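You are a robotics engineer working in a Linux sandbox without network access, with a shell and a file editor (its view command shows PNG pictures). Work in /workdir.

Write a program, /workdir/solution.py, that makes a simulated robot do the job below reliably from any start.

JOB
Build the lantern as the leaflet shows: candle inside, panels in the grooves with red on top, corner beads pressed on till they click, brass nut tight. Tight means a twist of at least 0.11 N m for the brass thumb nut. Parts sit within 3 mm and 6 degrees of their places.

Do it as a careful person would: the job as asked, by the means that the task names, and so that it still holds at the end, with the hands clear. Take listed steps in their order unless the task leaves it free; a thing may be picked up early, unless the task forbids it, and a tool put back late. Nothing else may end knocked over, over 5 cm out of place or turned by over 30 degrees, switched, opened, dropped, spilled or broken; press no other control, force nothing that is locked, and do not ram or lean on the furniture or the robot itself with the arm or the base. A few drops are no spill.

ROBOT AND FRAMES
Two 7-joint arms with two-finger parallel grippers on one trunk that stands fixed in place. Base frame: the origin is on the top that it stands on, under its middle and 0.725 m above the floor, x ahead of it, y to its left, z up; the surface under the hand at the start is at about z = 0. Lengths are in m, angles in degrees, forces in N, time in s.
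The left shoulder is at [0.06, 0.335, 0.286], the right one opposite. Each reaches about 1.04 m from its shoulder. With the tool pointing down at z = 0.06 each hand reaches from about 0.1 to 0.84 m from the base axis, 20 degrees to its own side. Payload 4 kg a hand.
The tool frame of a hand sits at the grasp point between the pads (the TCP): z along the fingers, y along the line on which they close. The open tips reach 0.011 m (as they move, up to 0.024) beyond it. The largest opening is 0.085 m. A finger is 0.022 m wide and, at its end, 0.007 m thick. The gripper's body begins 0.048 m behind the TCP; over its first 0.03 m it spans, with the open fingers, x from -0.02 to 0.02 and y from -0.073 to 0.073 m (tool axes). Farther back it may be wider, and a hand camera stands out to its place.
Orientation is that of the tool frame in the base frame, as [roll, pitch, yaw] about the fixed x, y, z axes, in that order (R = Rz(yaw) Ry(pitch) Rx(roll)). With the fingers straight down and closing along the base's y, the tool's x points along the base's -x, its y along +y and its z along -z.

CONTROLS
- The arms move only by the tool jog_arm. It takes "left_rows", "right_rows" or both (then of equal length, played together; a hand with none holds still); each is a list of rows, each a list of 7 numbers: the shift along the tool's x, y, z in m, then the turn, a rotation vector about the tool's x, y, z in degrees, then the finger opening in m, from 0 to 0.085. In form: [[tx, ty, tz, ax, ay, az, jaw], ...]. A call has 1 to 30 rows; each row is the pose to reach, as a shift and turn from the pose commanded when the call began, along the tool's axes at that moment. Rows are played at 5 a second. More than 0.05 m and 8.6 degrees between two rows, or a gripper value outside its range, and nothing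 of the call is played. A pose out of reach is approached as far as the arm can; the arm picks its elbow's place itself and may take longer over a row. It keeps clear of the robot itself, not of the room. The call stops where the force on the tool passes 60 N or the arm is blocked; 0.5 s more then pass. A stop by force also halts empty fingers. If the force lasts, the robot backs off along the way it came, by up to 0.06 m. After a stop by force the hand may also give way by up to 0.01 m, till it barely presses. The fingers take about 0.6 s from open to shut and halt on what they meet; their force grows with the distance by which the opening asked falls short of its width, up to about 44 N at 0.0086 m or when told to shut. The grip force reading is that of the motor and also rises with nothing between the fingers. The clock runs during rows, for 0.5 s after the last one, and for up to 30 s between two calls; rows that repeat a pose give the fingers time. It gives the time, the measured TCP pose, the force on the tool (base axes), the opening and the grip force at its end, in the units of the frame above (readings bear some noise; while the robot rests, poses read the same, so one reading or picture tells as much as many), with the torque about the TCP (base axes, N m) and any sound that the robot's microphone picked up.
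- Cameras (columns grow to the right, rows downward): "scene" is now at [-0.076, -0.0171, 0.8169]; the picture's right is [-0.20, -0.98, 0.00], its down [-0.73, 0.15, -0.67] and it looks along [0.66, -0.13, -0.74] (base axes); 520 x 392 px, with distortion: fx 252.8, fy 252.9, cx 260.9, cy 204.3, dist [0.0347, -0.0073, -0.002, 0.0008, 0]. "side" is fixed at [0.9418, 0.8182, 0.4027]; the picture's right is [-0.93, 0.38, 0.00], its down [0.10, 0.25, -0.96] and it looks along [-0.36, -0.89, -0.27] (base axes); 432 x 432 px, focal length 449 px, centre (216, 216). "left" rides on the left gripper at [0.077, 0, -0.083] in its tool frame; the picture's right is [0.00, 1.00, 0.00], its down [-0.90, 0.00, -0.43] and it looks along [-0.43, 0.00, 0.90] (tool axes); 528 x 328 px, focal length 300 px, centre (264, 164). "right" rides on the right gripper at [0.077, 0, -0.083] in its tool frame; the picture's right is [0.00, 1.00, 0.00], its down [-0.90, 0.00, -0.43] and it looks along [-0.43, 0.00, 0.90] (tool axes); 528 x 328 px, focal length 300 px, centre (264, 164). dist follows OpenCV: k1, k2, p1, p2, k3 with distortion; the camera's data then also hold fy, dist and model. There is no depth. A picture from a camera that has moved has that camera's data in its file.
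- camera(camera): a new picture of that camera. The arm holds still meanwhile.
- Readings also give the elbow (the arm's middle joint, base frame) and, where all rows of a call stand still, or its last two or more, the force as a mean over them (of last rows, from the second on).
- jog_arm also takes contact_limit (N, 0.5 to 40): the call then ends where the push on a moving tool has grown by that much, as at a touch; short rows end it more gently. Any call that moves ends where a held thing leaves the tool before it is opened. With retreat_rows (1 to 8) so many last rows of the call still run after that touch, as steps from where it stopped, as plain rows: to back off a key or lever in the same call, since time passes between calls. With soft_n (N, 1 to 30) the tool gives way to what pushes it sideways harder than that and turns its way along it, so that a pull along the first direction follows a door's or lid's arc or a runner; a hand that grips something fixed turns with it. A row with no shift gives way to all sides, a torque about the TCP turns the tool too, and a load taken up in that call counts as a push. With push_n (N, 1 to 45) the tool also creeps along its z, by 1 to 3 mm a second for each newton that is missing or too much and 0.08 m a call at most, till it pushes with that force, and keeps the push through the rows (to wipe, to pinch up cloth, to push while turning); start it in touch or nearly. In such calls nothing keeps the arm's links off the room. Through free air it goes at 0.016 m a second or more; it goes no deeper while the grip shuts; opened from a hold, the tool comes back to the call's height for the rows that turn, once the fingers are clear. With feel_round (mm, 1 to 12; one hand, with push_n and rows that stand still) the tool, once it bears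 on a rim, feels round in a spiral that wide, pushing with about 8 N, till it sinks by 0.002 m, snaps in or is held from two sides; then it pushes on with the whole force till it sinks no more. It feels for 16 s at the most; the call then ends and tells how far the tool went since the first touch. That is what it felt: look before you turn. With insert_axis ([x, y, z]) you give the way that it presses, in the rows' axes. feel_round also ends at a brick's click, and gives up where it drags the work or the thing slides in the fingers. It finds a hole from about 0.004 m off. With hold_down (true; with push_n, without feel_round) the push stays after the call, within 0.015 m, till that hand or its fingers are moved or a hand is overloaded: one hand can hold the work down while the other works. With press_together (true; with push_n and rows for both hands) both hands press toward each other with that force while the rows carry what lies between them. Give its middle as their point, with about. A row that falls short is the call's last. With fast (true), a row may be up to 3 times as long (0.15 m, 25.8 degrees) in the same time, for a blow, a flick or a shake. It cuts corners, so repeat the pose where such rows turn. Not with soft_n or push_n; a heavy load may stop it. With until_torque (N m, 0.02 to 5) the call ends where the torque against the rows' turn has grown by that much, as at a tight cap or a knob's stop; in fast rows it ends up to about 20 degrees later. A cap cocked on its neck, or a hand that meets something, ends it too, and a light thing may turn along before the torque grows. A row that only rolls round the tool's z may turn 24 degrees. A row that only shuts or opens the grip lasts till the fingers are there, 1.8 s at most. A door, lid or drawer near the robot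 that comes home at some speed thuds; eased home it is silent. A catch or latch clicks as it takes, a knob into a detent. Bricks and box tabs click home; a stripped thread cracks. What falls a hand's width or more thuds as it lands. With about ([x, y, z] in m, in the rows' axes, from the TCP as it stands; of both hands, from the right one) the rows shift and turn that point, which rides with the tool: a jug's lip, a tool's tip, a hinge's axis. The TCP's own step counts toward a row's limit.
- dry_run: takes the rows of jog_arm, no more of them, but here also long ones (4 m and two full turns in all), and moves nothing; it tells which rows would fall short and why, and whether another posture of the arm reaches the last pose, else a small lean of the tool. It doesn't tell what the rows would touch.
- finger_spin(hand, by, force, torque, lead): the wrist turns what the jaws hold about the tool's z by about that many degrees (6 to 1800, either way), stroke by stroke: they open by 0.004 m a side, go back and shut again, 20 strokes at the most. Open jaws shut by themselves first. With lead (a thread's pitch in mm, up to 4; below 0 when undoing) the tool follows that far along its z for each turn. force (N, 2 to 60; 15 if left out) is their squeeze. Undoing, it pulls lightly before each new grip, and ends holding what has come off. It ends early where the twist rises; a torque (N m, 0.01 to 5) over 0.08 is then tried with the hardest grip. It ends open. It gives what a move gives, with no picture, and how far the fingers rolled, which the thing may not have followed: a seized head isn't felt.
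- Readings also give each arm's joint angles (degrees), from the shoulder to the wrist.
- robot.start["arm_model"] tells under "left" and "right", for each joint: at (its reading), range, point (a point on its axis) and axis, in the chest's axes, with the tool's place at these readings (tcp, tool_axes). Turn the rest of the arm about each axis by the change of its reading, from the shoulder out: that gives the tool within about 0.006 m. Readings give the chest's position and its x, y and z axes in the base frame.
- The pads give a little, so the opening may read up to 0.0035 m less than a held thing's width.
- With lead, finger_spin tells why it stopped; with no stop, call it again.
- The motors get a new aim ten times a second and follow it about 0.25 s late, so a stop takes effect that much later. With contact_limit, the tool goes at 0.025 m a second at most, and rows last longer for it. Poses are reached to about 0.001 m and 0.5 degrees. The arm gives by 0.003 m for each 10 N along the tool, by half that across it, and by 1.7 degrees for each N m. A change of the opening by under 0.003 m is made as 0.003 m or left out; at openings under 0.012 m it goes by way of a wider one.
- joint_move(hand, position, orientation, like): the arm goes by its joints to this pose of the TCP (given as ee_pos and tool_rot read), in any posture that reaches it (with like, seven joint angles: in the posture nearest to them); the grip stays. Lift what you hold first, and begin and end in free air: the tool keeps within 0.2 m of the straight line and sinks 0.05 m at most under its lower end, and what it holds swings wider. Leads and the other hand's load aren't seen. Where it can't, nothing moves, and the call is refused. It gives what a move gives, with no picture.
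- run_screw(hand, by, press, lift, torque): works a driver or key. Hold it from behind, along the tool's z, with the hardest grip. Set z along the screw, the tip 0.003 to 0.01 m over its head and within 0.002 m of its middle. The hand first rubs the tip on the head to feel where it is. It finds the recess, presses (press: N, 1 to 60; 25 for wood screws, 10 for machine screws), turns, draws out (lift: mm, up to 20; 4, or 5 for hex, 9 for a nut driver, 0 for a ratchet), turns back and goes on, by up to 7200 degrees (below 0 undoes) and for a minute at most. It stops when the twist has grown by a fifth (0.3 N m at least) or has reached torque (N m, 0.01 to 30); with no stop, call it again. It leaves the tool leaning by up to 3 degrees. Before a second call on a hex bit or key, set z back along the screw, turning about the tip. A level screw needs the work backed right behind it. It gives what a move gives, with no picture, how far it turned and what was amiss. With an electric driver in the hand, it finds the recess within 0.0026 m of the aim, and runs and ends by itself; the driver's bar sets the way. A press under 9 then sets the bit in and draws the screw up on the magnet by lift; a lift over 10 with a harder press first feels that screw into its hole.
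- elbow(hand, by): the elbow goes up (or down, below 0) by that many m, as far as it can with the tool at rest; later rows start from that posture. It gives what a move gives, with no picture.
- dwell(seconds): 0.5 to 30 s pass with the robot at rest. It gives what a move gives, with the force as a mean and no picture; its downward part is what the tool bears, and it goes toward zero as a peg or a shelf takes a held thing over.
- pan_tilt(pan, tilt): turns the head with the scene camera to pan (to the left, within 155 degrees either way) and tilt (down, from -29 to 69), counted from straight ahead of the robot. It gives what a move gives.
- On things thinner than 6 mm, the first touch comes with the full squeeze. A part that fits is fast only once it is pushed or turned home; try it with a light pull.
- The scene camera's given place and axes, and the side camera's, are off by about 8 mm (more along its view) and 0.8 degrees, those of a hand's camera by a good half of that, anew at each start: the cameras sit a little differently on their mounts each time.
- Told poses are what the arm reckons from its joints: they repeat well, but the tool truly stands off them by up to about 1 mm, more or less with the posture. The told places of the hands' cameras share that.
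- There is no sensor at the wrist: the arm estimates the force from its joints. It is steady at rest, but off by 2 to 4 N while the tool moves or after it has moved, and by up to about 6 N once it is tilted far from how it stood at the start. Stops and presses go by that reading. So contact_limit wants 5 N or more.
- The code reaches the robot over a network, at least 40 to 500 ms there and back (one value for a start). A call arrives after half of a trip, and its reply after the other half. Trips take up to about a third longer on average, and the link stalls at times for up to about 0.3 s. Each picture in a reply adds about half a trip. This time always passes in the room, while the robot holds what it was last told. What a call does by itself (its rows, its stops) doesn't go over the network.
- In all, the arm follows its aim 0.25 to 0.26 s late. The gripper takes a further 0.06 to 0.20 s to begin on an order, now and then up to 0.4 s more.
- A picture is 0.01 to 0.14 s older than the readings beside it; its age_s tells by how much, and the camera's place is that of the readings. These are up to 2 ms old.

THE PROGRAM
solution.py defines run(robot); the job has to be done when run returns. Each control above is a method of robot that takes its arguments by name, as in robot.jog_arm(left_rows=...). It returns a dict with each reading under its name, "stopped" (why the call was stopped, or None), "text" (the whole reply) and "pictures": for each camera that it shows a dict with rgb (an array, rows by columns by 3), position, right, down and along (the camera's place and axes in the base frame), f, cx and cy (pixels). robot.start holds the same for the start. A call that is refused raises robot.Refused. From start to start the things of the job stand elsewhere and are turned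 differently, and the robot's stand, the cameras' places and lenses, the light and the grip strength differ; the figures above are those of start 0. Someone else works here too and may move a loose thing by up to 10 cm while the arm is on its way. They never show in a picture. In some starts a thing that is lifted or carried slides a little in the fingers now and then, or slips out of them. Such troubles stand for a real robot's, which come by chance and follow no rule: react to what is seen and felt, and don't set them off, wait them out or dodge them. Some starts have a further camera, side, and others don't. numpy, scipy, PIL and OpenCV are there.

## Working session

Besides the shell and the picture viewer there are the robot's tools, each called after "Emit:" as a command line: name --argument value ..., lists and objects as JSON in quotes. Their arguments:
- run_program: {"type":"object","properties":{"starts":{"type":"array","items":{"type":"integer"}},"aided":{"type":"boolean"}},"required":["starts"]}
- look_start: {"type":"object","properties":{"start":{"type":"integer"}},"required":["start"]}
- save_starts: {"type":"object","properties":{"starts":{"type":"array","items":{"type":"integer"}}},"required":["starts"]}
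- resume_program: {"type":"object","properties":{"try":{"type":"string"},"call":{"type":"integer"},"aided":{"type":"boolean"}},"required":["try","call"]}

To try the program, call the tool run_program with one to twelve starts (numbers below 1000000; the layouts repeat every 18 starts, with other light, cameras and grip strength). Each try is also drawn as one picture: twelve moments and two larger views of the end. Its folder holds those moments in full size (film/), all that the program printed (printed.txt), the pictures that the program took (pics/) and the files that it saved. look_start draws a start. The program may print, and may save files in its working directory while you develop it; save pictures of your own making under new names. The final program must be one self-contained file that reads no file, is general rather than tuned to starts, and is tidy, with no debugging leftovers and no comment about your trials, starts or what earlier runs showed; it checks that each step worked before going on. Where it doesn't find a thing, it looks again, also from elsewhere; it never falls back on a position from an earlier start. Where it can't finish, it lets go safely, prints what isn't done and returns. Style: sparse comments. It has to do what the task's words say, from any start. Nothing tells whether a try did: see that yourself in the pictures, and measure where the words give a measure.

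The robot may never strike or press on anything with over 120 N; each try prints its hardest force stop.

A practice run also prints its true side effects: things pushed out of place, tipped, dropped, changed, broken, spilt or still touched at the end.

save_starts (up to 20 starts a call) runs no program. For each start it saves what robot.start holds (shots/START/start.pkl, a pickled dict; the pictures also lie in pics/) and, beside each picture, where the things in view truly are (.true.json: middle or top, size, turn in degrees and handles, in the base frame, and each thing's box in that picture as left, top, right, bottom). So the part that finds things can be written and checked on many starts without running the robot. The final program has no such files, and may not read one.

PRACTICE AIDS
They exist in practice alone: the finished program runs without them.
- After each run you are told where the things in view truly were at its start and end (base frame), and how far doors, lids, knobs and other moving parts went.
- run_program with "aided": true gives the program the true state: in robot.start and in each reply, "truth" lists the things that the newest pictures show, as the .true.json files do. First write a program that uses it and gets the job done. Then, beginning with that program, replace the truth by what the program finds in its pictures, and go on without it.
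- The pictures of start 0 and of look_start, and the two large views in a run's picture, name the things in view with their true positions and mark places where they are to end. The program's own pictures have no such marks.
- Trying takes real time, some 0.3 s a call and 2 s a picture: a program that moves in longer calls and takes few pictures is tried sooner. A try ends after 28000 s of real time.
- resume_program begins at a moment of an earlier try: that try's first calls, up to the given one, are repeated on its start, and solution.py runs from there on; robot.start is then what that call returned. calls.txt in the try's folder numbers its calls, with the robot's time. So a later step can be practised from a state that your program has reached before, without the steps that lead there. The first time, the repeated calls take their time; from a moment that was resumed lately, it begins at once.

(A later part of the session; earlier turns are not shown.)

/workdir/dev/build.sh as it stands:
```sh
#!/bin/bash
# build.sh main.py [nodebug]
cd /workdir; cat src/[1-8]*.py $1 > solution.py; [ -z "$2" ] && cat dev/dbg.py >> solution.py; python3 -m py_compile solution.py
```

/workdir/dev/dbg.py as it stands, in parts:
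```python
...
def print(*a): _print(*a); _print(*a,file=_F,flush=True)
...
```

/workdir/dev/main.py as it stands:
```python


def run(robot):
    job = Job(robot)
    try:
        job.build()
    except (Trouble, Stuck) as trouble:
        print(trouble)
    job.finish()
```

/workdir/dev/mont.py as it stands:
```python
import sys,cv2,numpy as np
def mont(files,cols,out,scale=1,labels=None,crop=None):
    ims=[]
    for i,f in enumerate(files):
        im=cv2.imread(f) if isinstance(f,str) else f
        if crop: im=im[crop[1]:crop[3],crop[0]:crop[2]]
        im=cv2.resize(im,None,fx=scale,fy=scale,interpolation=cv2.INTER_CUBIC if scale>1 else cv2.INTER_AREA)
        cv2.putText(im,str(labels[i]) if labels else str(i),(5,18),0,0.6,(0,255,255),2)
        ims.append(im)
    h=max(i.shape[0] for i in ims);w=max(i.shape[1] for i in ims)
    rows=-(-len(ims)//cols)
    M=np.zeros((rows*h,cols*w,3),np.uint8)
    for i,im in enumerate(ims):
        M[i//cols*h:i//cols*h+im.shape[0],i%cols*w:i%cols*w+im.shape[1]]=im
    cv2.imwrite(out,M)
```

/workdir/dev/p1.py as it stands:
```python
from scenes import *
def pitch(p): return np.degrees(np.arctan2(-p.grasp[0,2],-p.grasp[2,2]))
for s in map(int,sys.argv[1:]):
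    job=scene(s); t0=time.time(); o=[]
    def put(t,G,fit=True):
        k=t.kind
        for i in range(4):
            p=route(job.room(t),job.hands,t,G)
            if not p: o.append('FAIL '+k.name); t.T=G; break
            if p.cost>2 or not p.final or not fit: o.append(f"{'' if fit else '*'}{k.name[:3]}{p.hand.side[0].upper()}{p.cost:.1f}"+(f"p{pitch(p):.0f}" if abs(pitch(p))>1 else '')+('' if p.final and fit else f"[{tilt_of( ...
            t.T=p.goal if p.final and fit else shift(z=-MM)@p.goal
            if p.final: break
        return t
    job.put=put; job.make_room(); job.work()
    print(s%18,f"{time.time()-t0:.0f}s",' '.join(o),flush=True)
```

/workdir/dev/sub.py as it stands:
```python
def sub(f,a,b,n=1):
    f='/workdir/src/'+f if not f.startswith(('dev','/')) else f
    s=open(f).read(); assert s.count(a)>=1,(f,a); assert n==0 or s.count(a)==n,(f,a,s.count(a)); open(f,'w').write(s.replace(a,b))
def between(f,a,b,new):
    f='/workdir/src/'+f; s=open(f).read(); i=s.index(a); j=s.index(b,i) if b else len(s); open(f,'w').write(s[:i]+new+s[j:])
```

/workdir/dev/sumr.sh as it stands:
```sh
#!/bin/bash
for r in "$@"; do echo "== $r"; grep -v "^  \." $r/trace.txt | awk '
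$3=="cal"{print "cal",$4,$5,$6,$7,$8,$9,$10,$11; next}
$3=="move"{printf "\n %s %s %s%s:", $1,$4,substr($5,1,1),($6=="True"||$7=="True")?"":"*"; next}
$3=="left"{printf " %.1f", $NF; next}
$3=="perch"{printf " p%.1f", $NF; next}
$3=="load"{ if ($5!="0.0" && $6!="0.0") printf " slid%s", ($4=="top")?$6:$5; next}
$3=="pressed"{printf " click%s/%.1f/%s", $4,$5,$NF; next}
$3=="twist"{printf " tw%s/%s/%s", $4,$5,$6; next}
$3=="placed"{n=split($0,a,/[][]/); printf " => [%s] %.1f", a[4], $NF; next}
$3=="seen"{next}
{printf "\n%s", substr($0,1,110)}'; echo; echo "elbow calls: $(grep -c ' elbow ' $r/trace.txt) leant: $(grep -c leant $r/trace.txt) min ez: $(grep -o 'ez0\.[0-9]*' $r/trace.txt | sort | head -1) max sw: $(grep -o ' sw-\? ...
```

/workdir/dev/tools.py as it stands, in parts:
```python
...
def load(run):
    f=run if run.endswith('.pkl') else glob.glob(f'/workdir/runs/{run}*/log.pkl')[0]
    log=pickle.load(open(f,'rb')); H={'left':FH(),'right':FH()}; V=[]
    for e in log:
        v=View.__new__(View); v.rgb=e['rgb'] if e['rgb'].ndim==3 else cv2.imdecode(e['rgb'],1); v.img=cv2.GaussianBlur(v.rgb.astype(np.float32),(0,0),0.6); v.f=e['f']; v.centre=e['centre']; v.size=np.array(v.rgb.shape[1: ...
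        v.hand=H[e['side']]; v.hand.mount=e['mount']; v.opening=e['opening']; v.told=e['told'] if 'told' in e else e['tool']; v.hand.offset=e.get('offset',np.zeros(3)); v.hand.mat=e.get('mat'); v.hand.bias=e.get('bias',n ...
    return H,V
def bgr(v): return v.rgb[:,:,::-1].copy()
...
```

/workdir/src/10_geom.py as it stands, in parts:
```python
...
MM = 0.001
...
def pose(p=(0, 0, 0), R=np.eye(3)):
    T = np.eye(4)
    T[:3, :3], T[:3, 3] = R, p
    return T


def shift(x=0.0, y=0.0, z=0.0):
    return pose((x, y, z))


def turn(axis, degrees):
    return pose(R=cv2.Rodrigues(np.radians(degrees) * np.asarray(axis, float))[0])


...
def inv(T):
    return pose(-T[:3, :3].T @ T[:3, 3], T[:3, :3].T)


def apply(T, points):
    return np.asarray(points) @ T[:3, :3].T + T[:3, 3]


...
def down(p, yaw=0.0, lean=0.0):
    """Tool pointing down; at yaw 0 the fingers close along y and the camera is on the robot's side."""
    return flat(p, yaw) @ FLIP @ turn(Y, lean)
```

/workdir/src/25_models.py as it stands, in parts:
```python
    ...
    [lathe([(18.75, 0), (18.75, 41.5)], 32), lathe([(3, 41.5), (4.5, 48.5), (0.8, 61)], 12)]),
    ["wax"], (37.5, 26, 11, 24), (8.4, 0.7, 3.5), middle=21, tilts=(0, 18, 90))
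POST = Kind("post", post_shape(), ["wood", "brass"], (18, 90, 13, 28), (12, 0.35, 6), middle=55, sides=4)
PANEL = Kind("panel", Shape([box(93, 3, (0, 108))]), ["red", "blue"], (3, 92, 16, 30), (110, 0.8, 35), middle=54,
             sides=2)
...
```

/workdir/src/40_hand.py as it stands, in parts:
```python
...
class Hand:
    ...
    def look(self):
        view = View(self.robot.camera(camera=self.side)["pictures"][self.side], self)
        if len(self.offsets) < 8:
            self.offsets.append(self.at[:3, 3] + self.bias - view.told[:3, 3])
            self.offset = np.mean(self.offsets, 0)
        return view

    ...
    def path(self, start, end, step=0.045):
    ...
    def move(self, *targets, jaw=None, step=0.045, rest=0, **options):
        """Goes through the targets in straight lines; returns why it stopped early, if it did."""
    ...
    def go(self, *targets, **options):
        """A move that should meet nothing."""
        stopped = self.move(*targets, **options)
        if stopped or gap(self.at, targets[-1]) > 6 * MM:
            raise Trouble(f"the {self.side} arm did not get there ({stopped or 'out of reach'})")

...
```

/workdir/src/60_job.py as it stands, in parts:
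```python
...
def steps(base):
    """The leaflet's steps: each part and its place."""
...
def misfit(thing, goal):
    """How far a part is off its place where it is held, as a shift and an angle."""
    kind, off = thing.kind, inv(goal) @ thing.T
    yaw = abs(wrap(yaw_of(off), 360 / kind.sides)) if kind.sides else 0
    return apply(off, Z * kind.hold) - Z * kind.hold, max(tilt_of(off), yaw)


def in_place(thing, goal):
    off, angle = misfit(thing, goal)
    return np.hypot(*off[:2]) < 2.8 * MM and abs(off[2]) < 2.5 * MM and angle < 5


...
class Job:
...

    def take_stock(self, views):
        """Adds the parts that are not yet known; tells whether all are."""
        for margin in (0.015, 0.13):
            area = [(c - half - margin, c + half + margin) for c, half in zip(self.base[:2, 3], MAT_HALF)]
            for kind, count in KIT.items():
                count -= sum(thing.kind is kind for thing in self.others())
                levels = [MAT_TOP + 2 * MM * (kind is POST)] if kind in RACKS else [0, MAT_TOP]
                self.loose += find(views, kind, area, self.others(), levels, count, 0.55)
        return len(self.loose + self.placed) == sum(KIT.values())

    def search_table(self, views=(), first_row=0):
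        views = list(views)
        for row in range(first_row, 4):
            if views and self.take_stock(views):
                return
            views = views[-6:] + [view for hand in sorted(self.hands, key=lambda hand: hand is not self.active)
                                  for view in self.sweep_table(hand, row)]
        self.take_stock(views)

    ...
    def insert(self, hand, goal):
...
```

```bash
cd /workdir/dev; sed -n 328,338p ../runs/018_start48/calls.txt | cut -c1-150; python3 resume.py 018_start48 100 "return exp(job)"; cat >> rmain.py <<'E'

DEEP=0
def exp(job):
    hand=job.hands[1]; job.active=hand; goal=steps(job.base)[6][1]; hand.jaw=0.017
    thing=min((t for t in job.loose if t.kind is PANEL),key=lambda t:t.T[1,3])
    G=down((.4948,.1678,.1096-DEEP),0)@turn(X,0)
    G=pose(G[:3,3],hand.at[:3,:3])
    hand.move(G,step=0.004); hand.move(jaw=0)
    hand.load,hand.held=thing,inv(hand.at)@thing.T
    hand.go(shift(z=0.028)@hand.aim,step=0.01); hand.look()
    try:
        hand.go(shift(z=0.17)@hand.aim); hand.look()
        hand.go(down((.584,-.045,.31-DEEP),254)); hand.look()
        hand.go(down((.602,-.087,.31-DEEP),269.6)); hand.look()
        hand.go(down((.602,-.087,.275-DEEP),269.6)); hand.look()
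        for k in range(3):
            hand.go(shift(z=0.03)@hand.aim); hand.go(shift(z=-0.03)@hand.aim); hand.look()
    except Trouble as t:
        print(t); hand.look()
E
cd ..; dev/build.sh dev/rmain.py
```

```text
328 624.7 s camera
329 627.2 s jog_arm
330 627.3 s camera
331 630.2 s jog_arm
332 631.0 s jog_arm
333 632.0 s jog_arm
334 633.2 s jog_arm
335 637.9 s jog_arm
336 639.2 s elbow
337 640.8 s jog_arm
338 642.0 s jog_arm
view 100 is call 330 -> resume at call 329
```

Emit:
resume_program --try "018_start48" --call 330

```text
start 48: the program ran to its end; ended at 639 s after 12 calls; force stops 0; side effects: none; picture: runs/019_start48/film.png
truly, at the start (base frame, m): battery candle middle [0.718, 0.011, 0.034], turned 155.0 degrees; grooved post middle [0.635, 0.105, 0.083], turned 90.0 degrees; grooved post middle [0.635, 0.165, 0.083], turned 90.0 degrees; grooved post middle [0.635, 0.225, 0.083], turned 90.0 degrees; grooved post middle [0.635, 0.285, 0.083], turned 90.0 degrees; red and blue panel middle [0.495, 0.114, 0.063], turned 180.0 degrees; red and blue panel middle [0.495, 0.17, 0.063], turned 180.0 degrees; red and blue panel middle [0.495, 0.226, 0.063], turned 180.0 degrees; red and blue panel middle [0.495, 0.282, 0.063], turned 180.0 degrees; top frame middle [0.49, -0.27, 0.04], turned 90.0 degrees; lantern roof middle [0.424, -0.495, 0.029], turned -77.0 degrees; red corner bead middle [0.6, -0.224, 0.019], turned -90.0 degrees; red corner bead middle [0.578, 0.033, 0.019], turned -7.0 degrees; red corner bead middle [0.68, -0.074, 0.019], turned -74.0 degrees; red corner bead middle [0.606, -0.393, 0.019], turned -174.0 degrees; brass thumb nut middle [0.71, -0.142, 0.019], turned 144.0 degrees
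truly, at the end (base frame, m): battery candle middle [0.55, -0.086, 0.056], turned 128.0 degrees; grooved post middle [0.602, -0.033, 0.085], turned 178.0 degrees; grooved post middle [0.602, -0.139, 0.085], turned -178.0 degrees; grooved post middle [0.498, -0.138, 0.085], turned 0.0 degrees; grooved post middle [0.498, -0.033, 0.085], turned 90.0 degrees; red and blue panel middle [0.55, -0.139, 0.079], turned 179.0 degrees; red and blue panel middle [0.622, -0.062, 0.066], turned -156.0 degrees; red and blue panel middle [0.495, 0.226, 0.063], turned 180.0 degrees; red and blue panel middle [0.495, 0.282, 0.063], turned 180.0 degrees; top frame middle [0.49, -0.27, 0.04], turned 90.0 degrees; lantern roof middle [0.424, -0.495, 0.029], turned -77.0 degrees; red corner bead middle [0.6, -0.224, 0.019], turned -90.0 degrees; red corner bead middle [0.578, 0.033, 0.019], turned -7.0 degrees; red corner bead middle [0.638, -0.326, 0.019], turned -116.0 degrees; red corner bead middle [0.606, -0.393, 0.019], turned -174.0 degrees; brass thumb nut middle [0.71, -0.142, 0.019], turned 144.0 degrees
the panel left the fingers
```

```bash
cd /workdir; cat runs/019_start48/trace.txt | cut -c1-200; cd dev; cat > x2.py <<'E'
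from tools import *
H,V=load(sys.argv[1])
mont([bgr(v) for v in V],3,'/workdir/v/a.png',1)
E
python3 x2.py 019_start48
```

```text
  .1 12 t630.4 r at [495.0,168.1,109.3] [-178.8,-0.1,-0.2] F[-0.5,2.4,2.9] o16.8 j[8,72,-52] sw-10 ez0.51  
  .2 1 t631.4 r at [495.0,168.5,109.6] [-178.7,-0.1,-0.1] F[-0.2,3.1,2.4] o2.9 j[8,72,-52] sw-10 ez0.51  
  .3 3 t632.6 r at [494.6,167.3,137.8] [-178.6,-0.1,-0.2] F[1.6,2.4,-0.7] o2.9 j[7,76,-52] sw-10 ez0.52  
  .5 4 t634.4 r at [495.1,166.8,307.0] [-178.6,-0.1,-0.3] F[1.4,0.7,-0.5] o2.9 j[6,111,-50] sw-17 ez0.50  
  .7 10 t637.2 r at [584.2,-46.0,310.1] [-179.9,-0.3,74.1] F[0.5,1.8,0.6] o2.9 j[15,95,38] sw-19 ez0.59  
  .9 2 t638.3 r at [601.7,-88.0,310.0] [180.0,-0.3,89.5] F[0.1,2.5,1.5] o2.9 j[17,94,57] sw-21 ez0.59  
  .11 1 t639.3 r at [602.4,-87.7,275.1] [179.9,-0.2,89.3] F[0.9,1.0,-0.4] o0.0 j[17,88,56] sw-21 ez0.59  
the panel left the fingers
```

View /workdir/v/a.png

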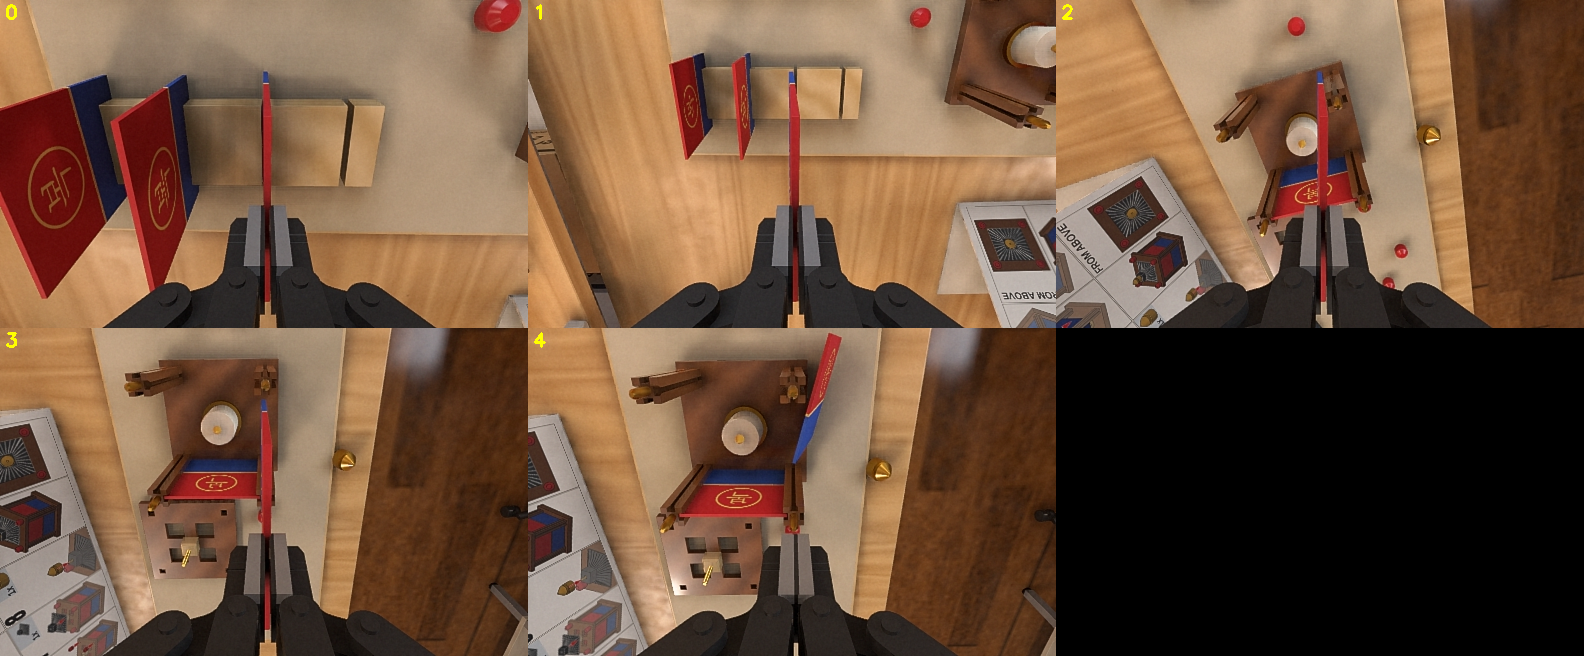

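```bash
cd /workdir; sed -i 's/^DEEP=0$/DEEP=0.026/' dev/rmain.py; dev/build.sh dev/rmain.py
```

```text
(no output)
```

Emit:
resume_program --try "018_start48" --call 330

```text
start 48: the program ran to its end; ended at 646 s after 21 calls; force stops 0; side effects: lantern panel1 is still touched; picture: runs/020_start48/film.png
truly, at the start (base frame, m): battery candle middle [0.718, 0.011, 0.034], turned 155.0 degrees; grooved post middle [0.635, 0.105, 0.083], turned 90.0 degrees; grooved post middle [0.635, 0.165, 0.083], turned 90.0 degrees; grooved post middle [0.635, 0.225, 0.083], turned 90.0 degrees; grooved post middle [0.635, 0.285, 0.083], turned 90.0 degrees; red and blue panel middle [0.495, 0.114, 0.063], turned 180.0 degrees; red and blue panel middle [0.495, 0.17, 0.063], turned 180.0 degrees; red and blue panel middle [0.495, 0.226, 0.063], turned 180.0 degrees; red and blue panel middle [0.495, 0.282, 0.063], turned 180.0 degrees; top frame middle [0.49, -0.27, 0.04], turned 90.0 degrees; lantern roof middle [0.424, -0.495, 0.029], turned -77.0 degrees; red corner bead middle [0.6, -0.224, 0.019], turned -90.0 degrees; red corner bead middle [0.578, 0.033, 0.019], turned -7.0 degrees; red corner bead middle [0.68, -0.074, 0.019], turned -74.0 degrees; red corner bead middle [0.606, -0.393, 0.019], turned -174.0 degrees; brass thumb nut middle [0.71, -0.142, 0.019], turned 144.0 degrees
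truly, at the end (base frame, m): battery candle middle [0.55, -0.086, 0.056], turned 128.0 degrees; grooved post middle [0.602, -0.033, 0.085], turned 180.0 degrees; grooved post middle [0.602, -0.137, 0.085], turned -179.0 degrees; grooved post middle [0.498, -0.137, 0.085], turned 0.0 degrees; grooved post middle [0.498, -0.033, 0.085], turned 90.0 degrees; red and blue panel middle [0.55, -0.137, 0.079], turned 179.0 degrees; red and blue panel middle [0.602, -0.087, 0.228], turned -91.0 degrees; red and blue panel middle [0.495, 0.226, 0.063], turned 180.0 degrees; red and blue panel middle [0.495, 0.282, 0.063], turned 180.0 degrees; top frame middle [0.49, -0.27, 0.04], turned 90.0 degrees; lantern roof middle [0.424, -0.495, 0.029], turned -77.0 degrees; red corner bead middle [0.6, -0.224, 0.019], turned -90.0 degrees; red corner bead middle [0.578, 0.033, 0.019], turned -7.0 degrees; red corner bead middle [0.638, -0.326, 0.019], turned -116.0 degrees; red corner bead middle [0.606, -0.393, 0.019], turned -174.0 degrees; brass thumb nut middle [0.71, -0.142, 0.019], turned 144.0 degrees
```

```bash
cd /workdir; cat runs/020_start48/trace.txt | cut -c1-200; cd dev; python3 x2.py 020_start48
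```

```text
  .1 18 t631.6 r at [494.8,167.8,83.6] [-178.8,-0.1,-0.2] F[-0.2,0.9,1.2] o16.8 j[8,69,-52] sw-10 ez0.50  
  .2 1 t632.6 r at [494.9,168.8,83.9] [-178.5,0.0,-0.1] F[-0.6,2.9,0.3] o2.9 j[7,69,-52] sw-10 ez0.50  
  .3 3 t633.8 r at [495.3,167.1,111.8] [-178.9,-0.1,-0.2] F[-0.5,2.4,-1.1] o2.9 j[7,73,-52] sw-9 ez0.51  
  .5 4 t635.3 r at [495.2,166.3,281.6] [-178.8,-0.1,-0.1] F[0.8,0.8,-1.5] o2.9 j[6,102,-50] sw-11 ez0.52  
  .7 10 t638.1 r at [584.3,-46.0,283.2] [-179.6,-0.2,73.7] F[-0.4,3.0,-0.5] o2.9 j[16,90,37] sw-20 ez0.59  
  .9 2 t639.2 r at [602.0,-88.0,283.5] [-179.9,-0.1,89.2] F[0.7,1.5,-1.2] o2.9 j[18,90,56] sw-22 ez0.59  
  .11 1 t640.2 r at [602.7,-87.2,249.5] [180.0,-0.2,89.3] F[1.3,1.9,-0.1] o2.9 j[18,84,55] sw-21 ez0.59  
  .13 1 t641.1 r at [602.2,-88.1,278.1] [-179.9,-0.1,89.3] F[0.2,0.5,-2.3] o2.9 j[18,89,56] sw-22 ez0.59  
  .14 1 t642.1 r at [602.4,-87.1,248.6] [-179.9,-0.2,89.3] F[2.3,1.9,-2.8] o2.9 j[18,84,55] sw-21 ez0.59  
  .16 1 t643.1 r at [602.4,-88.1,278.3] [-179.8,-0.2,89.3] F[0.0,1.7,-1.8] o2.9 j[18,89,56] sw-22 ez0.59  
  .17 1 t644.0 r at [602.2,-87.6,248.3] [-179.9,-0.2,89.3] F[1.2,2.2,0.3] o2.9 j[18,84,55] sw-21 ez0.59  
  .19 1 t645.1 r at [602.3,-87.8,278.5] [-179.9,-0.2,89.3] F[0.5,0.9,-0.2] o2.9 j[18,89,56] sw-21 ez0.59  
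  .20 1 t646.1 r at [602.1,-87.3,248.7] [-179.9,-0.2,89.3] F[0.1,0.6,1.1] o2.9 j[18,84,55] sw-21 ez0.59  
```

```bash
cd /workdir; python3 - <<'E'
import sys; sys.path.insert(0,'dev')
from sub import *
sub('25_models.py','(18, 90, 13, 28)','(18, 86, 16, 28)')
sub('25_models.py','(3, 92, 16, 30)','(3, 68, 16, 30)')
sub('25_models.py','(37.5, 26, 11, 24)','(37.5, 26, 13, 24)')
f='60_job.py'
sub(f,'abs(off[2]) < 2.5 * MM and angle < 5','abs(off[2]) < 3.5 * MM and angle < 5')
sub(f,'''    def take_stock(self, views):
        """Adds the parts that are not yet known; tells whether all are."""''','''    def take_stock(self, views, least):
        """Adds the parts that are not yet known; tells whether all are."""''')
sub(f,'levels, count, 0.55)\n        return len','levels, count, least - 0.12 * (kind is POST))\n        return len')
sub(f,'if views and self.take_stock(views):','if views and self.take_stock(views, 0.6 - 0.05 * row):')
sub(f,'        self.take_stock(views)\n','        self.take_stock(views, 0.45)\n')
sub(f,'''    return apply(off, Z * kind.hold) - Z * kind.hold, max''','''    return apply(off, Z * kind.hold) - Z * kind.hold, max''')
E
dev/build.sh dev/main.py; cd dev; (for g in "18 19 20 21 22 23 24 25 26" "27 28 29 30 31 32 33 34 35"; do python3 p1.py $g > /tmp/p1_${g:0:2}.txt 2>&1 & done; wait); cat /tmp/p1_18.txt /tmp/p1_27.txt | sed 's/\[[^]]*\]//g' | cut -c1-220
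```

```text
0 4s beaR2.3p-15
1 25s *beaR0.7p8 canL11.9p100 canR5.3p-54 beaR2.0p8 beaR2.4p-22
2 17s *beaR0.0 nutR2.5
3 9s beaR2.3p-22
4 14s *beaR0.7p8
5 32s *beaR0.3 beaR2.0 beaR17.7p135 beaR7.4p45
6 1s 
7 7s canL4.1p8 beaR2.6p8 nutR2.5
8 6s *beaR0.0
9 5s canL8.6p90 canR4.6p45 topL2.4p-22
10 14s *beaR0.7p8
11 3s nutR11.3p-110 nutR6.5p-36
12 5s canL2.3p22 nutR2.2p22
13 6s canR11.1p120 canR4.5p-45
14 13s *beaR0.0
15 23s *beaR0.6 canR10.0p110 canR4.4p45 beaR2.1
16 24s *beaR0.3
17 2s 
```

```bash
cd /workdir; sed -i 's/(37.5, 26, 13, 24)/(37.5, 26, 11, 24)/' src/25_models.py; dev/build.sh dev/main.py
```

```text
(no output)
```

Emit:
run_program --starts '[48,54,55,56,57,58,60,61,62,64]'

```text
start 48: the simulator could not run this start; take another

start 54: the program ran to its end; ended at 1627 s after 633 calls; force stops 0; side effects: none; picture: runs/021_start54/film.png
truly, at the start (base frame, m): battery candle middle [0.683, 0.057, 0.04], turned -102.0 degrees; grooved post middle [0.635, 0.155, 0.083], turned 90.0 degrees; grooved post middle [0.635, 0.215, 0.083], turned 90.0 degrees; grooved post middle [0.635, 0.275, 0.083], turned 90.0 degrees; grooved post middle [0.635, 0.335, 0.083], turned 90.0 degrees; red and blue panel middle [0.495, 0.164, 0.063], turned 180.0 degrees; red and blue panel middle [0.495, 0.22, 0.063], turned 180.0 degrees; red and blue panel middle [0.495, 0.276, 0.063], turned 180.0 degrees; red and blue panel middle [0.495, 0.332, 0.063], turned 180.0 degrees; top frame middle [0.49, -0.22, 0.04], turned 90.0 degrees; lantern roof middle [0.509, -0.409, 0.029], turned -48.0 degrees; red corner bead middle [0.61, -0.153, 0.019], turned 95.0 degrees; red corner bead middle [0.595, -0.215, 0.019], turned 176.0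 degrees; red corner bead middle [0.71, -0.317, 0.01], turned 100.0 degrees; red corner bead middle [0.665, -0.106, 0.019], turned 15.0 degrees; brass thumb nut middle [0.602, -0.434, 0.024], turned 44.0 degrees
truly, at the end (base frame, m): battery candle middle [0.549, -0.035, 0.056], turned -109.0 degrees; grooved post middle [0.602, 0.017, 0.085], turned -180.0 degrees; grooved post middle [0.673, 0.075, 0.022], turned -163.0 degrees; grooved post middle [0.635, 0.275, 0.083], turned 90.0 degrees; grooved post middle [0.635, 0.335, 0.083], turned 90.0 degrees; red and blue panel middle [0.495, 0.164, 0.063], turned -180.0 degrees; red and blue panel middle [0.495, 0.22, 0.063], turned -180.0 degrees; red and blue panel middle [0.495, 0.276, 0.063], turned -180.0 degrees; red and blue panel middle [0.495, 0.332, 0.063], turned -180.0 degrees; top frame middle [0.49, -0.22, 0.04], turned 90.0 degrees; lantern roof middle [0.509, -0.409, 0.029], turned -48.0 degrees; red corner bead middle [0.61, -0.153, 0.019], turned 95.0 degrees; red corner bead middle [0.595, -0.215, 0.019], turned 176.0 degrees; red corner bead middle [0.71, -0.317, 0.01], turned 100.0 degrees; red corner bead middle [0.665, -0.106, 0.019], turned 15.0 degrees; brass thumb nut middle [0.602, -0.434, 0.024], turned 44.0 degrees
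the post left the fingers; trying again
the post could not be put in its place
not done: post, post, post, panel, panel, panel, panel, top frame, bead, bead, bead, bead, roof, nut

start 55: the program ran to its end; ended at 1765 s after 830 calls; force stops 0; side effects: none; picture: runs/021_start55/film.png
truly, at the start (base frame, m): battery candle middle [0.741, 0.221, 0.019], turned 94.0 degrees; grooved post middle [0.635, 0.205, 0.083], turned 90.0 degrees; grooved post middle [0.635, 0.265, 0.083], turned 90.0 degrees; grooved post middle [0.635, 0.325, 0.083], turned 90.0 degrees; grooved post middle [0.635, 0.385, 0.083], turned 90.0 degrees; red and blue panel middle [0.495, 0.214, 0.063], turned 180.0 degrees; red and blue panel middle [0.495, 0.27, 0.063], turned 180.0 degrees; red and blue panel middle [0.495, 0.326, 0.063], turned 180.0 degrees; red and blue panel middle [0.495, 0.382, 0.063], turned 180.0 degrees; top frame middle [0.47, -0.189, 0.04], turned 109.0 degrees; lantern roof middle [0.473, -0.405, 0.028], turned 35.0 degrees; red corner bead middle [0.586, -0.088, 0.019], turned -132.0 degrees; red corner bead middle [0.69, -0.046, 0.019], turned 12.0 degrees; red corner bead middle [0.665, 0.043, 0.019], turned 17.0 degrees; red corner bead middle [0.693, -0.168, 0.019], turned 10.0 degrees; brass thumb nut middle [0.71, -0.324, 0.015], turned -103.0 degrees
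truly, at the end (base frame, m): battery candle middle [0.55, 0.015, 0.056], turned -166.0 degrees; grooved post middle [0.602, 0.067, 0.085], turned 180.0 degrees; grooved post middle [0.602, -0.037, 0.085], turned -180.0 degrees; grooved post middle [0.498, -0.037, 0.085], turned -180.0 degrees; grooved post middle [0.498, 0.067, 0.085], turned 90.0 degrees; red and blue panel middle [0.549, -0.037, 0.079], turned 179.0 degrees; red and blue panel middle [0.602, 0.015, 0.079], turned 89.0 degrees; red and blue panel middle [0.498, 0.016, 0.079], turned 89.0 degrees; red and blue panel middle [0.551, 0.067, 0.079], turned 179.0 degrees; top frame middle [0.55, 0.015, 0.166], turned 89.0 degrees; lantern roof middle [0.55, 0.015, 0.165], turned 89.0 degrees; red corner bead middle [0.602, -0.037, 0.155], turned -113.0 degrees; red corner bead middle [0.602, 0.067, 0.155], turned 24.0 degrees; red corner bead middle [0.498, 0.067, 0.155], turned 41.0 degrees; red corner bead middle [0.498, -0.037, 0.155], turned 62.0 degrees; brass thumb nut middle [0.55, 0.015, 0.199], turned -15.0 degrees
the nut is not gripped right; trying again
the nut left the fingers; trying again
the nut is not gripped right; trying again

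start 56: the program ran to its end; ended at 1255 s after 585 calls; force stops 0; side effects: none; picture: runs/021_start56/film.png
truly, at the start (base frame, m): battery candle middle [0.512, 0.032, 0.04], turned -126.0 degrees; grooved post middle [0.635, 0.105, 0.083], turned 90.0 degrees; grooved post middle [0.635, 0.165, 0.083], turned 90.0 degrees; grooved post middle [0.635, 0.225, 0.083], turned 90.0 degrees; grooved post middle [0.635, 0.285, 0.083], turned 90.0 degrees; red and blue panel middle [0.495, 0.114, 0.063], turned 180.0 degrees; red and blue panel middle [0.495, 0.17, 0.063], turned 180.0 degrees; red and blue panel middle [0.495, 0.226, 0.063], turned 180.0 degrees; red and blue panel middle [0.495, 0.282, 0.063], turned 180.0 degrees; top frame middle [0.501, -0.26, 0.04], turned -92.0 degrees; lantern roof middle [0.472, -0.44, 0.029], turned 75.0 degrees; red corner bead middle [0.646, -0.117, 0.019], turned -125.0 degrees; red corner bead middle [0.665, -0.177, 0.019], turned 160.0 degrees; red corner bead middle [0.679, -0.341, 0.019], turned -142.0 degrees; red corner bead middle [0.62, -0.474, 0.019], turned -163.0 degrees; brass thumb nut middle [0.708, -0.409, 0.015], turned -68.0 degrees
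truly, at the end (base frame, m): battery candle middle [0.55, -0.085, 0.056], turned -128.0 degrees; grooved post middle [0.602, -0.033, 0.085], turned 180.0 degrees; grooved post middle [0.602, -0.137, 0.085], turned 180.0 degrees; grooved post middle [0.498, -0.137, 0.085], turned 90.0 degrees; grooved post middle [0.498, -0.033, 0.085], turned 90.0 degrees; red and blue panel middle [0.549, -0.137, 0.079], turned 179.0 degrees; red and blue panel middle [0.602, -0.085, 0.079], turned -91.0 degrees; red and blue panel middle [0.498, -0.084, 0.079], turned 89.0 degrees; red and blue panel middle [0.551, -0.033, 0.079], turned 179.0 degrees; top frame middle [0.55, -0.085, 0.166], turned -91.0 degrees; lantern roof middle [0.55, -0.086, 0.165], turned 89.0 degrees; red corner bead middle [0.602, -0.137, 0.155], turned -68.0 degrees; red corner bead middle [0.602, -0.033, 0.155], turned 89.0 degrees; red corner bead middle [0.498, -0.137, 0.155], turned -93.0 degrees; red corner bead middle [0.498, -0.033, 0.155], turned -127.0 degrees; brass thumb nut middle [0.55, -0.085, 0.199], turned -57.0 degrees
the panel left the fingers; trying again

start 57: the program ran to its end; ended at 1398 s after 584 calls; force stops 0; side effects: none; picture: runs/021_start57/film.png
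truly, at the start (base frame, m): battery candle middle [0.573, 0.153, 0.04], turned 142.0 degrees; grooved post middle [0.585, 0.205, 0.083], turned 90.0 degrees; grooved post middle [0.585, 0.265, 0.083], turned 90.0 degrees; grooved post middle [0.585, 0.325, 0.083], turned 90.0 degrees; grooved post middle [0.585, 0.385, 0.083], turned 90.0 degrees; red and blue panel middle [0.445, 0.214, 0.063], turned 180.0 degrees; red and blue panel middle [0.445, 0.27, 0.063], turned 180.0 degrees; red and blue panel middle [0.445, 0.326, 0.063], turned 180.0 degrees; red and blue panel middle [0.445, 0.382, 0.063], turned 180.0 degrees; top frame middle [0.436, -0.146, 0.04], turned 5.0 degrees; lantern roof middle [0.424, -0.334, 0.029], turned -134.0 degrees; red corner bead middle [0.563, -0.085, 0.019], turned -114.0 degrees; red corner bead middle [0.623, -0.017, 0.019], turned -48.0 degrees; red corner bead middle [0.63, -0.307, 0.019], turned 108.0 degrees; red corner bead middle [0.617, -0.392, 0.019], turned -10.0 degrees; brass thumb nut middle [0.52, -0.383, 0.024], turned 71.0 degrees
truly, at the end (base frame, m): battery candle middle [0.501, 0.015, 0.056], turned 80.0 degrees; grooved post middle [0.552, 0.067, 0.085], turned -180.0 degrees; grooved post middle [0.552, -0.037, 0.085], turned -180.0 degrees; grooved post middle [0.448, -0.037, 0.085], turned -180.0 degrees; grooved post middle [0.448, 0.067, 0.085], turned 90.0 degrees; red and blue panel middle [0.499, -0.037, 0.079], turned 179.0 degrees; red and blue panel middle [0.552, 0.014, 0.079], turned 89.0 degrees; red and blue panel middle [0.448, 0.016, 0.079], turned 89.0 degrees; red and blue panel middle [0.501, 0.067, 0.079], turned 179.0 degrees; top frame middle [0.5, 0.015, 0.166], turned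 -1.0 degrees; lantern roof middle [0.5, 0.015, 0.165], turned -91.0 degrees; red corner bead middle [0.552, -0.037, 0.155], turned -88.0 degrees; red corner bead middle [0.552, 0.067, 0.155], turned -99.0 degrees; red corner bead middle [0.448, -0.037, 0.155], turned 155.0 degrees; red corner bead middle [0.448, 0.067, 0.155], turned 44.0 degrees; brass thumb nut middle [0.5, 0.015, 0.199], turned 131.0 degrees

start 58: the program ran to its end; ended at 1246 s after 594 calls; force stops 0; side effects: none; picture: runs/021_start58/film.png
truly, at the start (base frame, m): battery candle middle [0.559, 0.158, 0.04], turned -137.0 degrees; grooved post middle [0.635, 0.205, 0.083], turned 90.0 degrees; grooved post middle [0.635, 0.265, 0.083], turned 90.0 degrees; grooved post middle [0.635, 0.325, 0.083], turned 90.0 degrees; grooved post middle [0.635, 0.385, 0.083], turned 90.0 degrees; red and blue panel middle [0.495, 0.214, 0.063], turned 180.0 degrees; red and blue panel middle [0.495, 0.27, 0.063], turned 180.0 degrees; red and blue panel middle [0.495, 0.326, 0.063], turned 180.0 degrees; red and blue panel middle [0.495, 0.382, 0.063], turned 180.0 degrees; top frame middle [0.49, -0.17, 0.04], turned 90.0 degrees; lantern roof middle [0.438, -0.359, 0.029], turned -67.0 degrees; red corner bead middle [0.651, 0.069, 0.019], turned 164.0 degrees; red corner bead middle [0.606, -0.32, 0.019], turned 105.0 degrees; red corner bead middle [0.586, -0.272, 0.019], turned -148.0 degrees; red corner bead middle [0.71, -0.055, 0.01], turned 10.0 degrees; brass thumb nut middle [0.539, -0.374, 0.024], turned 164.0 degrees
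truly, at the end (base frame, m): battery candle middle [0.551, 0.011, 0.056], turned -150.0 degrees; grooved post middle [0.632, 0.139, 0.031], turned 164.0 degrees; grooved post middle [0.602, -0.042, 0.085], turned 179.0 degrees; grooved post middle [0.498, -0.04, 0.085], turned 179.0 degrees; grooved post middle [0.495, 0.064, 0.097], turned 83.0 degrees; red and blue panel middle [0.549, -0.041, 0.079], turned 179.0 degrees; red and blue panel middle [0.605, 0.009, 0.079], turned 86.0 degrees; red and blue panel middle [0.496, 0.011, 0.079], turned 93.0 degrees; red and blue panel middle [0.552, 0.123, 0.019], turned 179.0 degrees; top frame middle [0.49, -0.17, 0.04], turned 90.0 degrees; lantern roof middle [0.438, -0.359, 0.029], turned -67.0 degrees; red corner bead middle [0.639, -0.146, 0.019], turned 159.0 degrees; red corner bead middle [0.606, -0.32, 0.019], turned 105.0 degrees; red corner bead middle [0.586, -0.272, 0.019], turned -148.0 degrees; red corner bead middle [0.71, -0.055, 0.01], turned 10.0 degrees; brass thumb nut middle [0.539, -0.374, 0.024], turned 164.0 degrees
the panel does not go into its place; trying again
the panel could not be put in its place
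not done: panel, top frame, bead, bead, bead, bead, roof, nut

start 60: the simulator could not run this start; take another

start 61: the simulator could not run this start; take another

start 62: the program ran to its end; ended at 1274 s after 530 calls; force stops 0; side effects: none; picture: runs/021_start62/film.png
truly, at the start (base frame, m): battery candle middle [0.516, 0.057, 0.04], turned 44.0 degrees; grooved post middle [0.635, 0.105, 0.083], turned 90.0 degrees; grooved post middle [0.635, 0.165, 0.083], turned 90.0 degrees; grooved post middle [0.635, 0.225, 0.083], turned 90.0 degrees; grooved post middle [0.635, 0.285, 0.083], turned 90.0 degrees; red and blue panel middle [0.495, 0.114, 0.063], turned 180.0 degrees; red and blue panel middle [0.495, 0.17, 0.063], turned 180.0 degrees; red and blue panel middle [0.495, 0.226, 0.063], turned 180.0 degrees; red and blue panel middle [0.495, 0.282, 0.063], turned 180.0 degrees; top frame middle [0.476, -0.329, 0.04], turned 2.0 degrees; lantern roof middle [0.439, -0.492, 0.029], turned -18.0 degrees; red corner bead middle [0.584, -0.234, 0.019], turned 165.0 degrees; red corner bead middle [0.652, -0.395, 0.019], turned 59.0 degrees; red corner bead middle [0.659, -0.094, 0.019], turned 176.0 degrees; red corner bead middle [0.669, -0.196, 0.019], turned -89.0 degrees; brass thumb nut middle [0.678, -0.279, 0.024], turned -153.0 degrees
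truly, at the end (base frame, m): battery candle middle [0.55, -0.085, 0.056], turned 64.0 degrees; grooved post middle [0.602, -0.033, 0.085], turned -180.0 degrees; grooved post middle [0.602, -0.137, 0.085], turned -180.0 degrees; grooved post middle [0.498, -0.137, 0.085], turned 90.0 degrees; grooved post middle [0.498, -0.033, 0.085], turned 90.0 degrees; red and blue panel middle [0.549, -0.137, 0.079], turned 179.0 degrees; red and blue panel middle [0.602, -0.086, 0.079], turned -91.0 degrees; red and blue panel middle [0.498, -0.084, 0.079], turned 89.0 degrees; red and blue panel middle [0.551, -0.033, 0.079], turned 179.0 degrees; top frame middle [0.55, -0.085, 0.166], turned -1.0 degrees; lantern roof middle [0.55, -0.085, 0.165], turned -1.0 degrees; red corner bead middle [0.498, -0.137, 0.155], turned 126.0 degrees; red corner bead middle [0.498, -0.033, 0.155], turned 89.0 degrees; red corner bead middle [0.602, -0.033, 0.155], turned 116.0 degrees; red corner bead middle [0.602, -0.137, 0.155], turned -115.0 degrees; brass thumb nut middle [0.55, -0.085, 0.199], turned 180.0 degrees

start 64: the program ran to its end; ended at 1338 s after 568 calls; force stops 0; side effects: none; picture: runs/021_start64/film.png
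truly, at the start (base frame, m): battery candle middle [0.656, -0.103, 0.04], turned 113.0 degrees; grooved post middle [0.635, 0.205, 0.083], turned 90.0 degrees; grooved post middle [0.635, 0.265, 0.083], turned 90.0 degrees; grooved post middle [0.635, 0.325, 0.083], turned 90.0 degrees; grooved post middle [0.635, 0.385, 0.083], turned 90.0 degrees; red and blue panel middle [0.495, 0.214, 0.063], turned 180.0 degrees; red and blue panel middle [0.495, 0.27, 0.063], turned 180.0 degrees; red and blue panel middle [0.495, 0.326, 0.063], turned 180.0 degrees; red and blue panel middle [0.495, 0.382, 0.063], turned 180.0 degrees; top frame middle [0.49, -0.17, 0.04], turned 90.0 degrees; lantern roof middle [0.454, -0.366, 0.029], turned -100.0 degrees; red corner bead middle [0.602, -0.125, 0.019], turned -160.0 degrees; red corner bead middle [0.657, 0.06, 0.019], turned -162.0 degrees; red corner bead middle [0.638, -0.205, 0.019], turned 48.0 degrees; red corner bead middle [0.691, -0.277, 0.019], turned 162.0 degrees; brass thumb nut middle [0.577, -0.276, 0.024], turned 8.0 degrees
truly, at the end (base frame, m): battery candle middle [0.55, 0.014, 0.056], turned 117.0 degrees; grooved post middle [0.602, 0.067, 0.085], turned -180.0 degrees; grooved post middle [0.602, -0.037, 0.085], turned -180.0 degrees; grooved post middle [0.498, -0.037, 0.085], turned -180.0 degrees; grooved post middle [0.498, 0.067, 0.085], turned 90.0 degrees; red and blue panel middle [0.549, -0.037, 0.079], turned 179.0 degrees; red and blue panel middle [0.602, 0.014, 0.079], turned 89.0 degrees; red and blue panel middle [0.498, 0.016, 0.079], turned 89.0 degrees; red and blue panel middle [0.551, 0.067, 0.079], turned 179.0 degrees; top frame middle [0.55, 0.015, 0.166], turned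 89.0 degrees; lantern roof middle [0.55, 0.015, 0.165], turned -91.0 degrees; red corner bead middle [0.602, 0.067, 0.155], turned -156.0 degrees; red corner bead middle [0.498, 0.067, 0.155], turned -121.0 degrees; red corner bead middle [0.602, -0.037, 0.155], turned 36.0 degrees; red corner bead middle [0.498, -0.037, 0.155], turned -129.0 degrees; brass thumb nut middle [0.55, 0.015, 0.199], turned -22.0 degrees
```

```bash
cd /workdir; ls runs | tail -12; ls runs/021_start48 runs/021_start60 2>&1 | head; free -m; dev/sumr.sh runs/021_start58 runs/021_start56 | cut -c1-200
```

```text
019_start48
020_start48
021_start48
021_start54
021_start55
021_start56
021_start57
021_start58
021_start60
021_start61
021_start62
021_start64
runs/021_start48:
pics
printed.txt
solution.py
trace.txt

runs/021_start60:
pics
printed.txt
solution.py
               total        used        free      shared  buff/cache   available
Mem:            3984         352        3511          13         346        3632
Swap:              0           0           0
== runs/021_start58
cal right 0.896 7 [550.1 15.1 24.7] -0.629 [
cal left 0.866 7 [550.2 15. 24.6] -0.223 [-1.5

 #63 bead r: => [ 0.5 -0.5 -1.8] 0.0
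 #87 candle l: 1.2 => [ 0.5 -0.3  0.7] 0.0
 #109 post l: 11.2 0.7 => [-0.7  0.3  0.5] 0.4
 #139 post l: 0.5 => [0.1 0.1 0.7] 0.4
 #166 post l: 0.6 => [-0.1 -0.4  0.3] 0.1
 #193 post l: 0.6 => [-0.7 -0.3  0.7] 0.2
 #219 panel l: p-0.0 0.2 => [0.2 0.1 0.8] 0.3
 #250 panel l: p0.2 0.2 => [1.  0.3 0.6] 0.3
 #281 panel l: p0.8 0.0 => [ 0.1 -0.6  1.1] 0.3
 #312 panel l: p-0.0 0.2
 #335 panel l: p-7.5 p-7.9 p-7.6
the panel does not go into its place; trying again
the panel could not be put in its place
not done: panel, top frame, bead, bead, bead, bead, roof, nut
elbow calls: 6 leant: 0 min ez: ez0.46 max sw: 29
== runs/021_start56
cal right 0.823 7 [550.4 -84.7 24.3] -0.131 [
cal left 0.85 7 [550. -84.7 24.6] 0.7 [-2.4

 #66 bead r: slid0.003 => [ 0.5 -0.1 -0.2] 0.0
 #90 candle l: 1.6 => [ 0.5 -0.2  2.2] 0.0
 #112 post l: slid0.012 11.4 1.3 => [0.7 0.6 2.1] 0.4
 #145 post l: 2.2 => [-0.3  0.2  2.4] 0.5
 #174 post l: slid0.009 0.8 => [ 0.7 -0.1  2.4] 1.5
 #200 post l: 2.0 => [-0.   0.3  1.7] 0.6
 #225 panel r: p2.0 -0.2 => [-0.1 -0.1  0.9] 0.3
 #254 panel r: 0.0
 #268 panel r: p3.2 0.0 => [-0.1 -0.2  1. ] 0.4
 #299 panel l: p1.2 0.0 => [ 0.1 -0.3  1.8] 1.0
 #328 panel l: p1.1 0.0 => [-0.1  0.4  2.1] 0.5
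 #356 top f: 1.0 => [0.3 0.1 1. ] 0.1
 #380 bead r: 2.8 click1/1.4/15.4] => [ 0.4 -0.3  0.9] 0.0
 #418 bead r: slid0.003 2.5 click1/1.3/16.2] => [ 0.3 -0.3  1.8] 0.0
 #453 bead r: slid0.006 1.7 click1/1.4/] => [0.6 0.2 1.3] 0.0
 #484 bead r: 2.2 click1/1.4/15.8] => [0.1 0.4 0.6] 0.0
 #518 roof r: slid0.003 1.8 => [ 0.3 -0.4  1. ] 0.3
 #541 nut r: 7.4 tw-0.05/0.22/0.05 tw0.03/0.24/0.18 tw0.03/0.28/-0.01 => [-0.1 -0.2  1.1] 0.0
elbow calls: 9 leant: 0 min ez: ez0.49 max sw: 28
```

```bash
cd /workdir; dev/sumr.sh runs/021_start54 runs/021_start55 runs/021_start57 runs/021_start62 runs/021_start64 | cut -c1-150 | sed 's/=> .*//' | tr '\n' '|' | sed 's/==/\n==/g'
```

```text
== runs/021_start54|cal right 0.897 7 [550.2 -35.8 24.9] 0.147 [-0.7|cal left 0.876 7 [550.1 -34.9 25.2] -0.453 [|| #63 candle l: 2.5 | #87 post l: 2.1 | #114 post l: 0.0|the post could not be put in its place|not done: post, post, post, panel, panel, panel, panel, top frame, bead, bead, bead, bead, roof, nut|elbow calls: 5 leant: 0 min ez: ez0.46 max sw: 30|
== runs/021_start55|cal right 0.833 7 [549.9 14.7 24.9] 0.479 [-5.9|cal left 0.856 7 [550.7 13.8 24.6] 0.521 [|| #77 bead r: slid0.003 | #103 candle l*:| #126 candle l*:| #149 candle l: slid0.003 0.8 | #172 post l: 11.9 11.9 12.2 11.8 12.3 1.3 | #228 post l: 11.6 11.7 1.3 | #274 post l: 11.3 11.4 12.7 11.6 12.5 10.6 11.7 13.3 11.4 11.6 12.0 12.6 11.9 11.8 12.8 12.6 12.1 11.7 12.7 12.9 11.8 11.8 11.5 11.7 11.1 11.8 12.8 1| #439 post l: 0.9 | #463 panel l: p0.1 2.8 | #491 panel l: p7.7 0.3 | #521 panel l: p0.7 -0.5 | #548 panel l: p0.1 -0.1 | #577 top f: 0.1 | #601 bead l: slid0.003 1.7 click1/1.3/15.4] | #636 bead r: 1.2 click1/0.4/14.5] | #667 bead r: slid0.006 1.4 click1/0.5/13.4] | #700 bead r: slid0.003 1.1 click1/0.3/15.5] | #732 roof r: 1.3 |the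 nut is not gripped right; trying again| #770 nut r: 0.0|the nut is not gripped right; trying again| #797 nut r: slid0.003 7.1 tw-0.01/0.2/-0.09 |elbow calls: 17 leant: 0 min ez: ez0.42 max sw: 37|
== runs/021_start57|cal right 0.851 7 [501.3 14.5 23.5] -0.409 [-3.3|cal left 0.914 7 [500.3 14.8 25.1] -0.665 [|| #67 candle l: 1.2 | #95 post l: 11.4 11.4 11.8 11.9 11.6 1.2 | #144 post l: 10.5 10.8 11.1 0.6 | #188 post l: 0.8 | #211 post l: 11.6 1.1 | #242 panel l: p0.6 0.0 | #268 panel l: p7.6 0.4 | #300 panel l: p0.7 -0.1 | #328 panel l: p1.2 -0.4 | #359 top f: 0.7 | #383 bead l: 2.7 click1/0.3/17.3] | #418 bead r: 2.0 click1/1.0/14.3] | #456 bead r: 2.4 click1/1.0/18.2] | #488 bead r: 2.4 click1/1.1/15.1] | #521 roof r: 1.7 | #545 nut r: 6.2 tw-0.27/-0.06/-0.04 tw-0.26/0.0/-0.14 tw-0.18/0.04/-0.17 |elbow calls: 12 leant: 0 min ez: ez0.42 max sw: 32|
== runs/021_start62|cal right 0.893 7 [550.2 -84.7 24.6] -0.285 [|cal left 0.809 7 [549.8 -84.8 25.3] 0.032 [-0.6|| #73 bead r: slid0.006 | #96 candle l: slid0.003 -0.1 | #118 post l: 0.6 | #143 post l: 0.5 | #170 post l: 0.2 | #195 post l: 0.3 | #218 panel r: p2.4 0.0 | #245 panel r: p1.6 0.0 | #275 panel l: p0.1 -0.0 | #304 panel l: p0.4 0.0 | #333 top f: 0.6 | #358 bead r: 2.6 click1/0.7/15.5] | #389 bead r: 2.3 click1/0.6/14.2] | #418 bead r: slid0.003 1.9 click1/0.8/13.9] | #447 bead r: slid0.003 2.4 click1/0.8/15.8] | #479 roof r: 1.5 | #504 nut r: 7.7 tw-0.11/0.33/-0.06 |elbow calls: 6 leant: 0 min ez: ez0.50 max sw: 29|
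== runs/021_start64|cal right 0.894 7 [550.4 14.8 24.8] -0.003 [|cal left 0.889 7 [550.4 15. 25.1] -0.079 [-1.1|| #66 bead r: | #88 candle r: 2.0 | #112 post l: 10.3 0.6 | #139 post l: 0.9 | #166 post l: slid0.003 0.6 | #194 post l: slid0.003 0.6 | #221 panel l: p0.7 -0.3 | #249 panel l: p14.5 -0.1 | #279 panel l: p0.5 4.5 | #312 panel l: p0.1 -0.1 | #341 top f: -0.1 | #364 bead r: slid0.003 1.6 click1/0.1/] | #396 bead r: 2.1 click1/0.1/15.1] | #438 bead r: slid0.003 1.8 click1/0.4/16.1] | #471 bead r: slid0.003 2.0 click1/0.3/17.1] | #507 roof r: 1.1 | #534 nut r: 6.5 tw0.06/0.41/0.11 |elbow calls: 6 leant: 0 min ez: ez0.47 max sw: 33|
```

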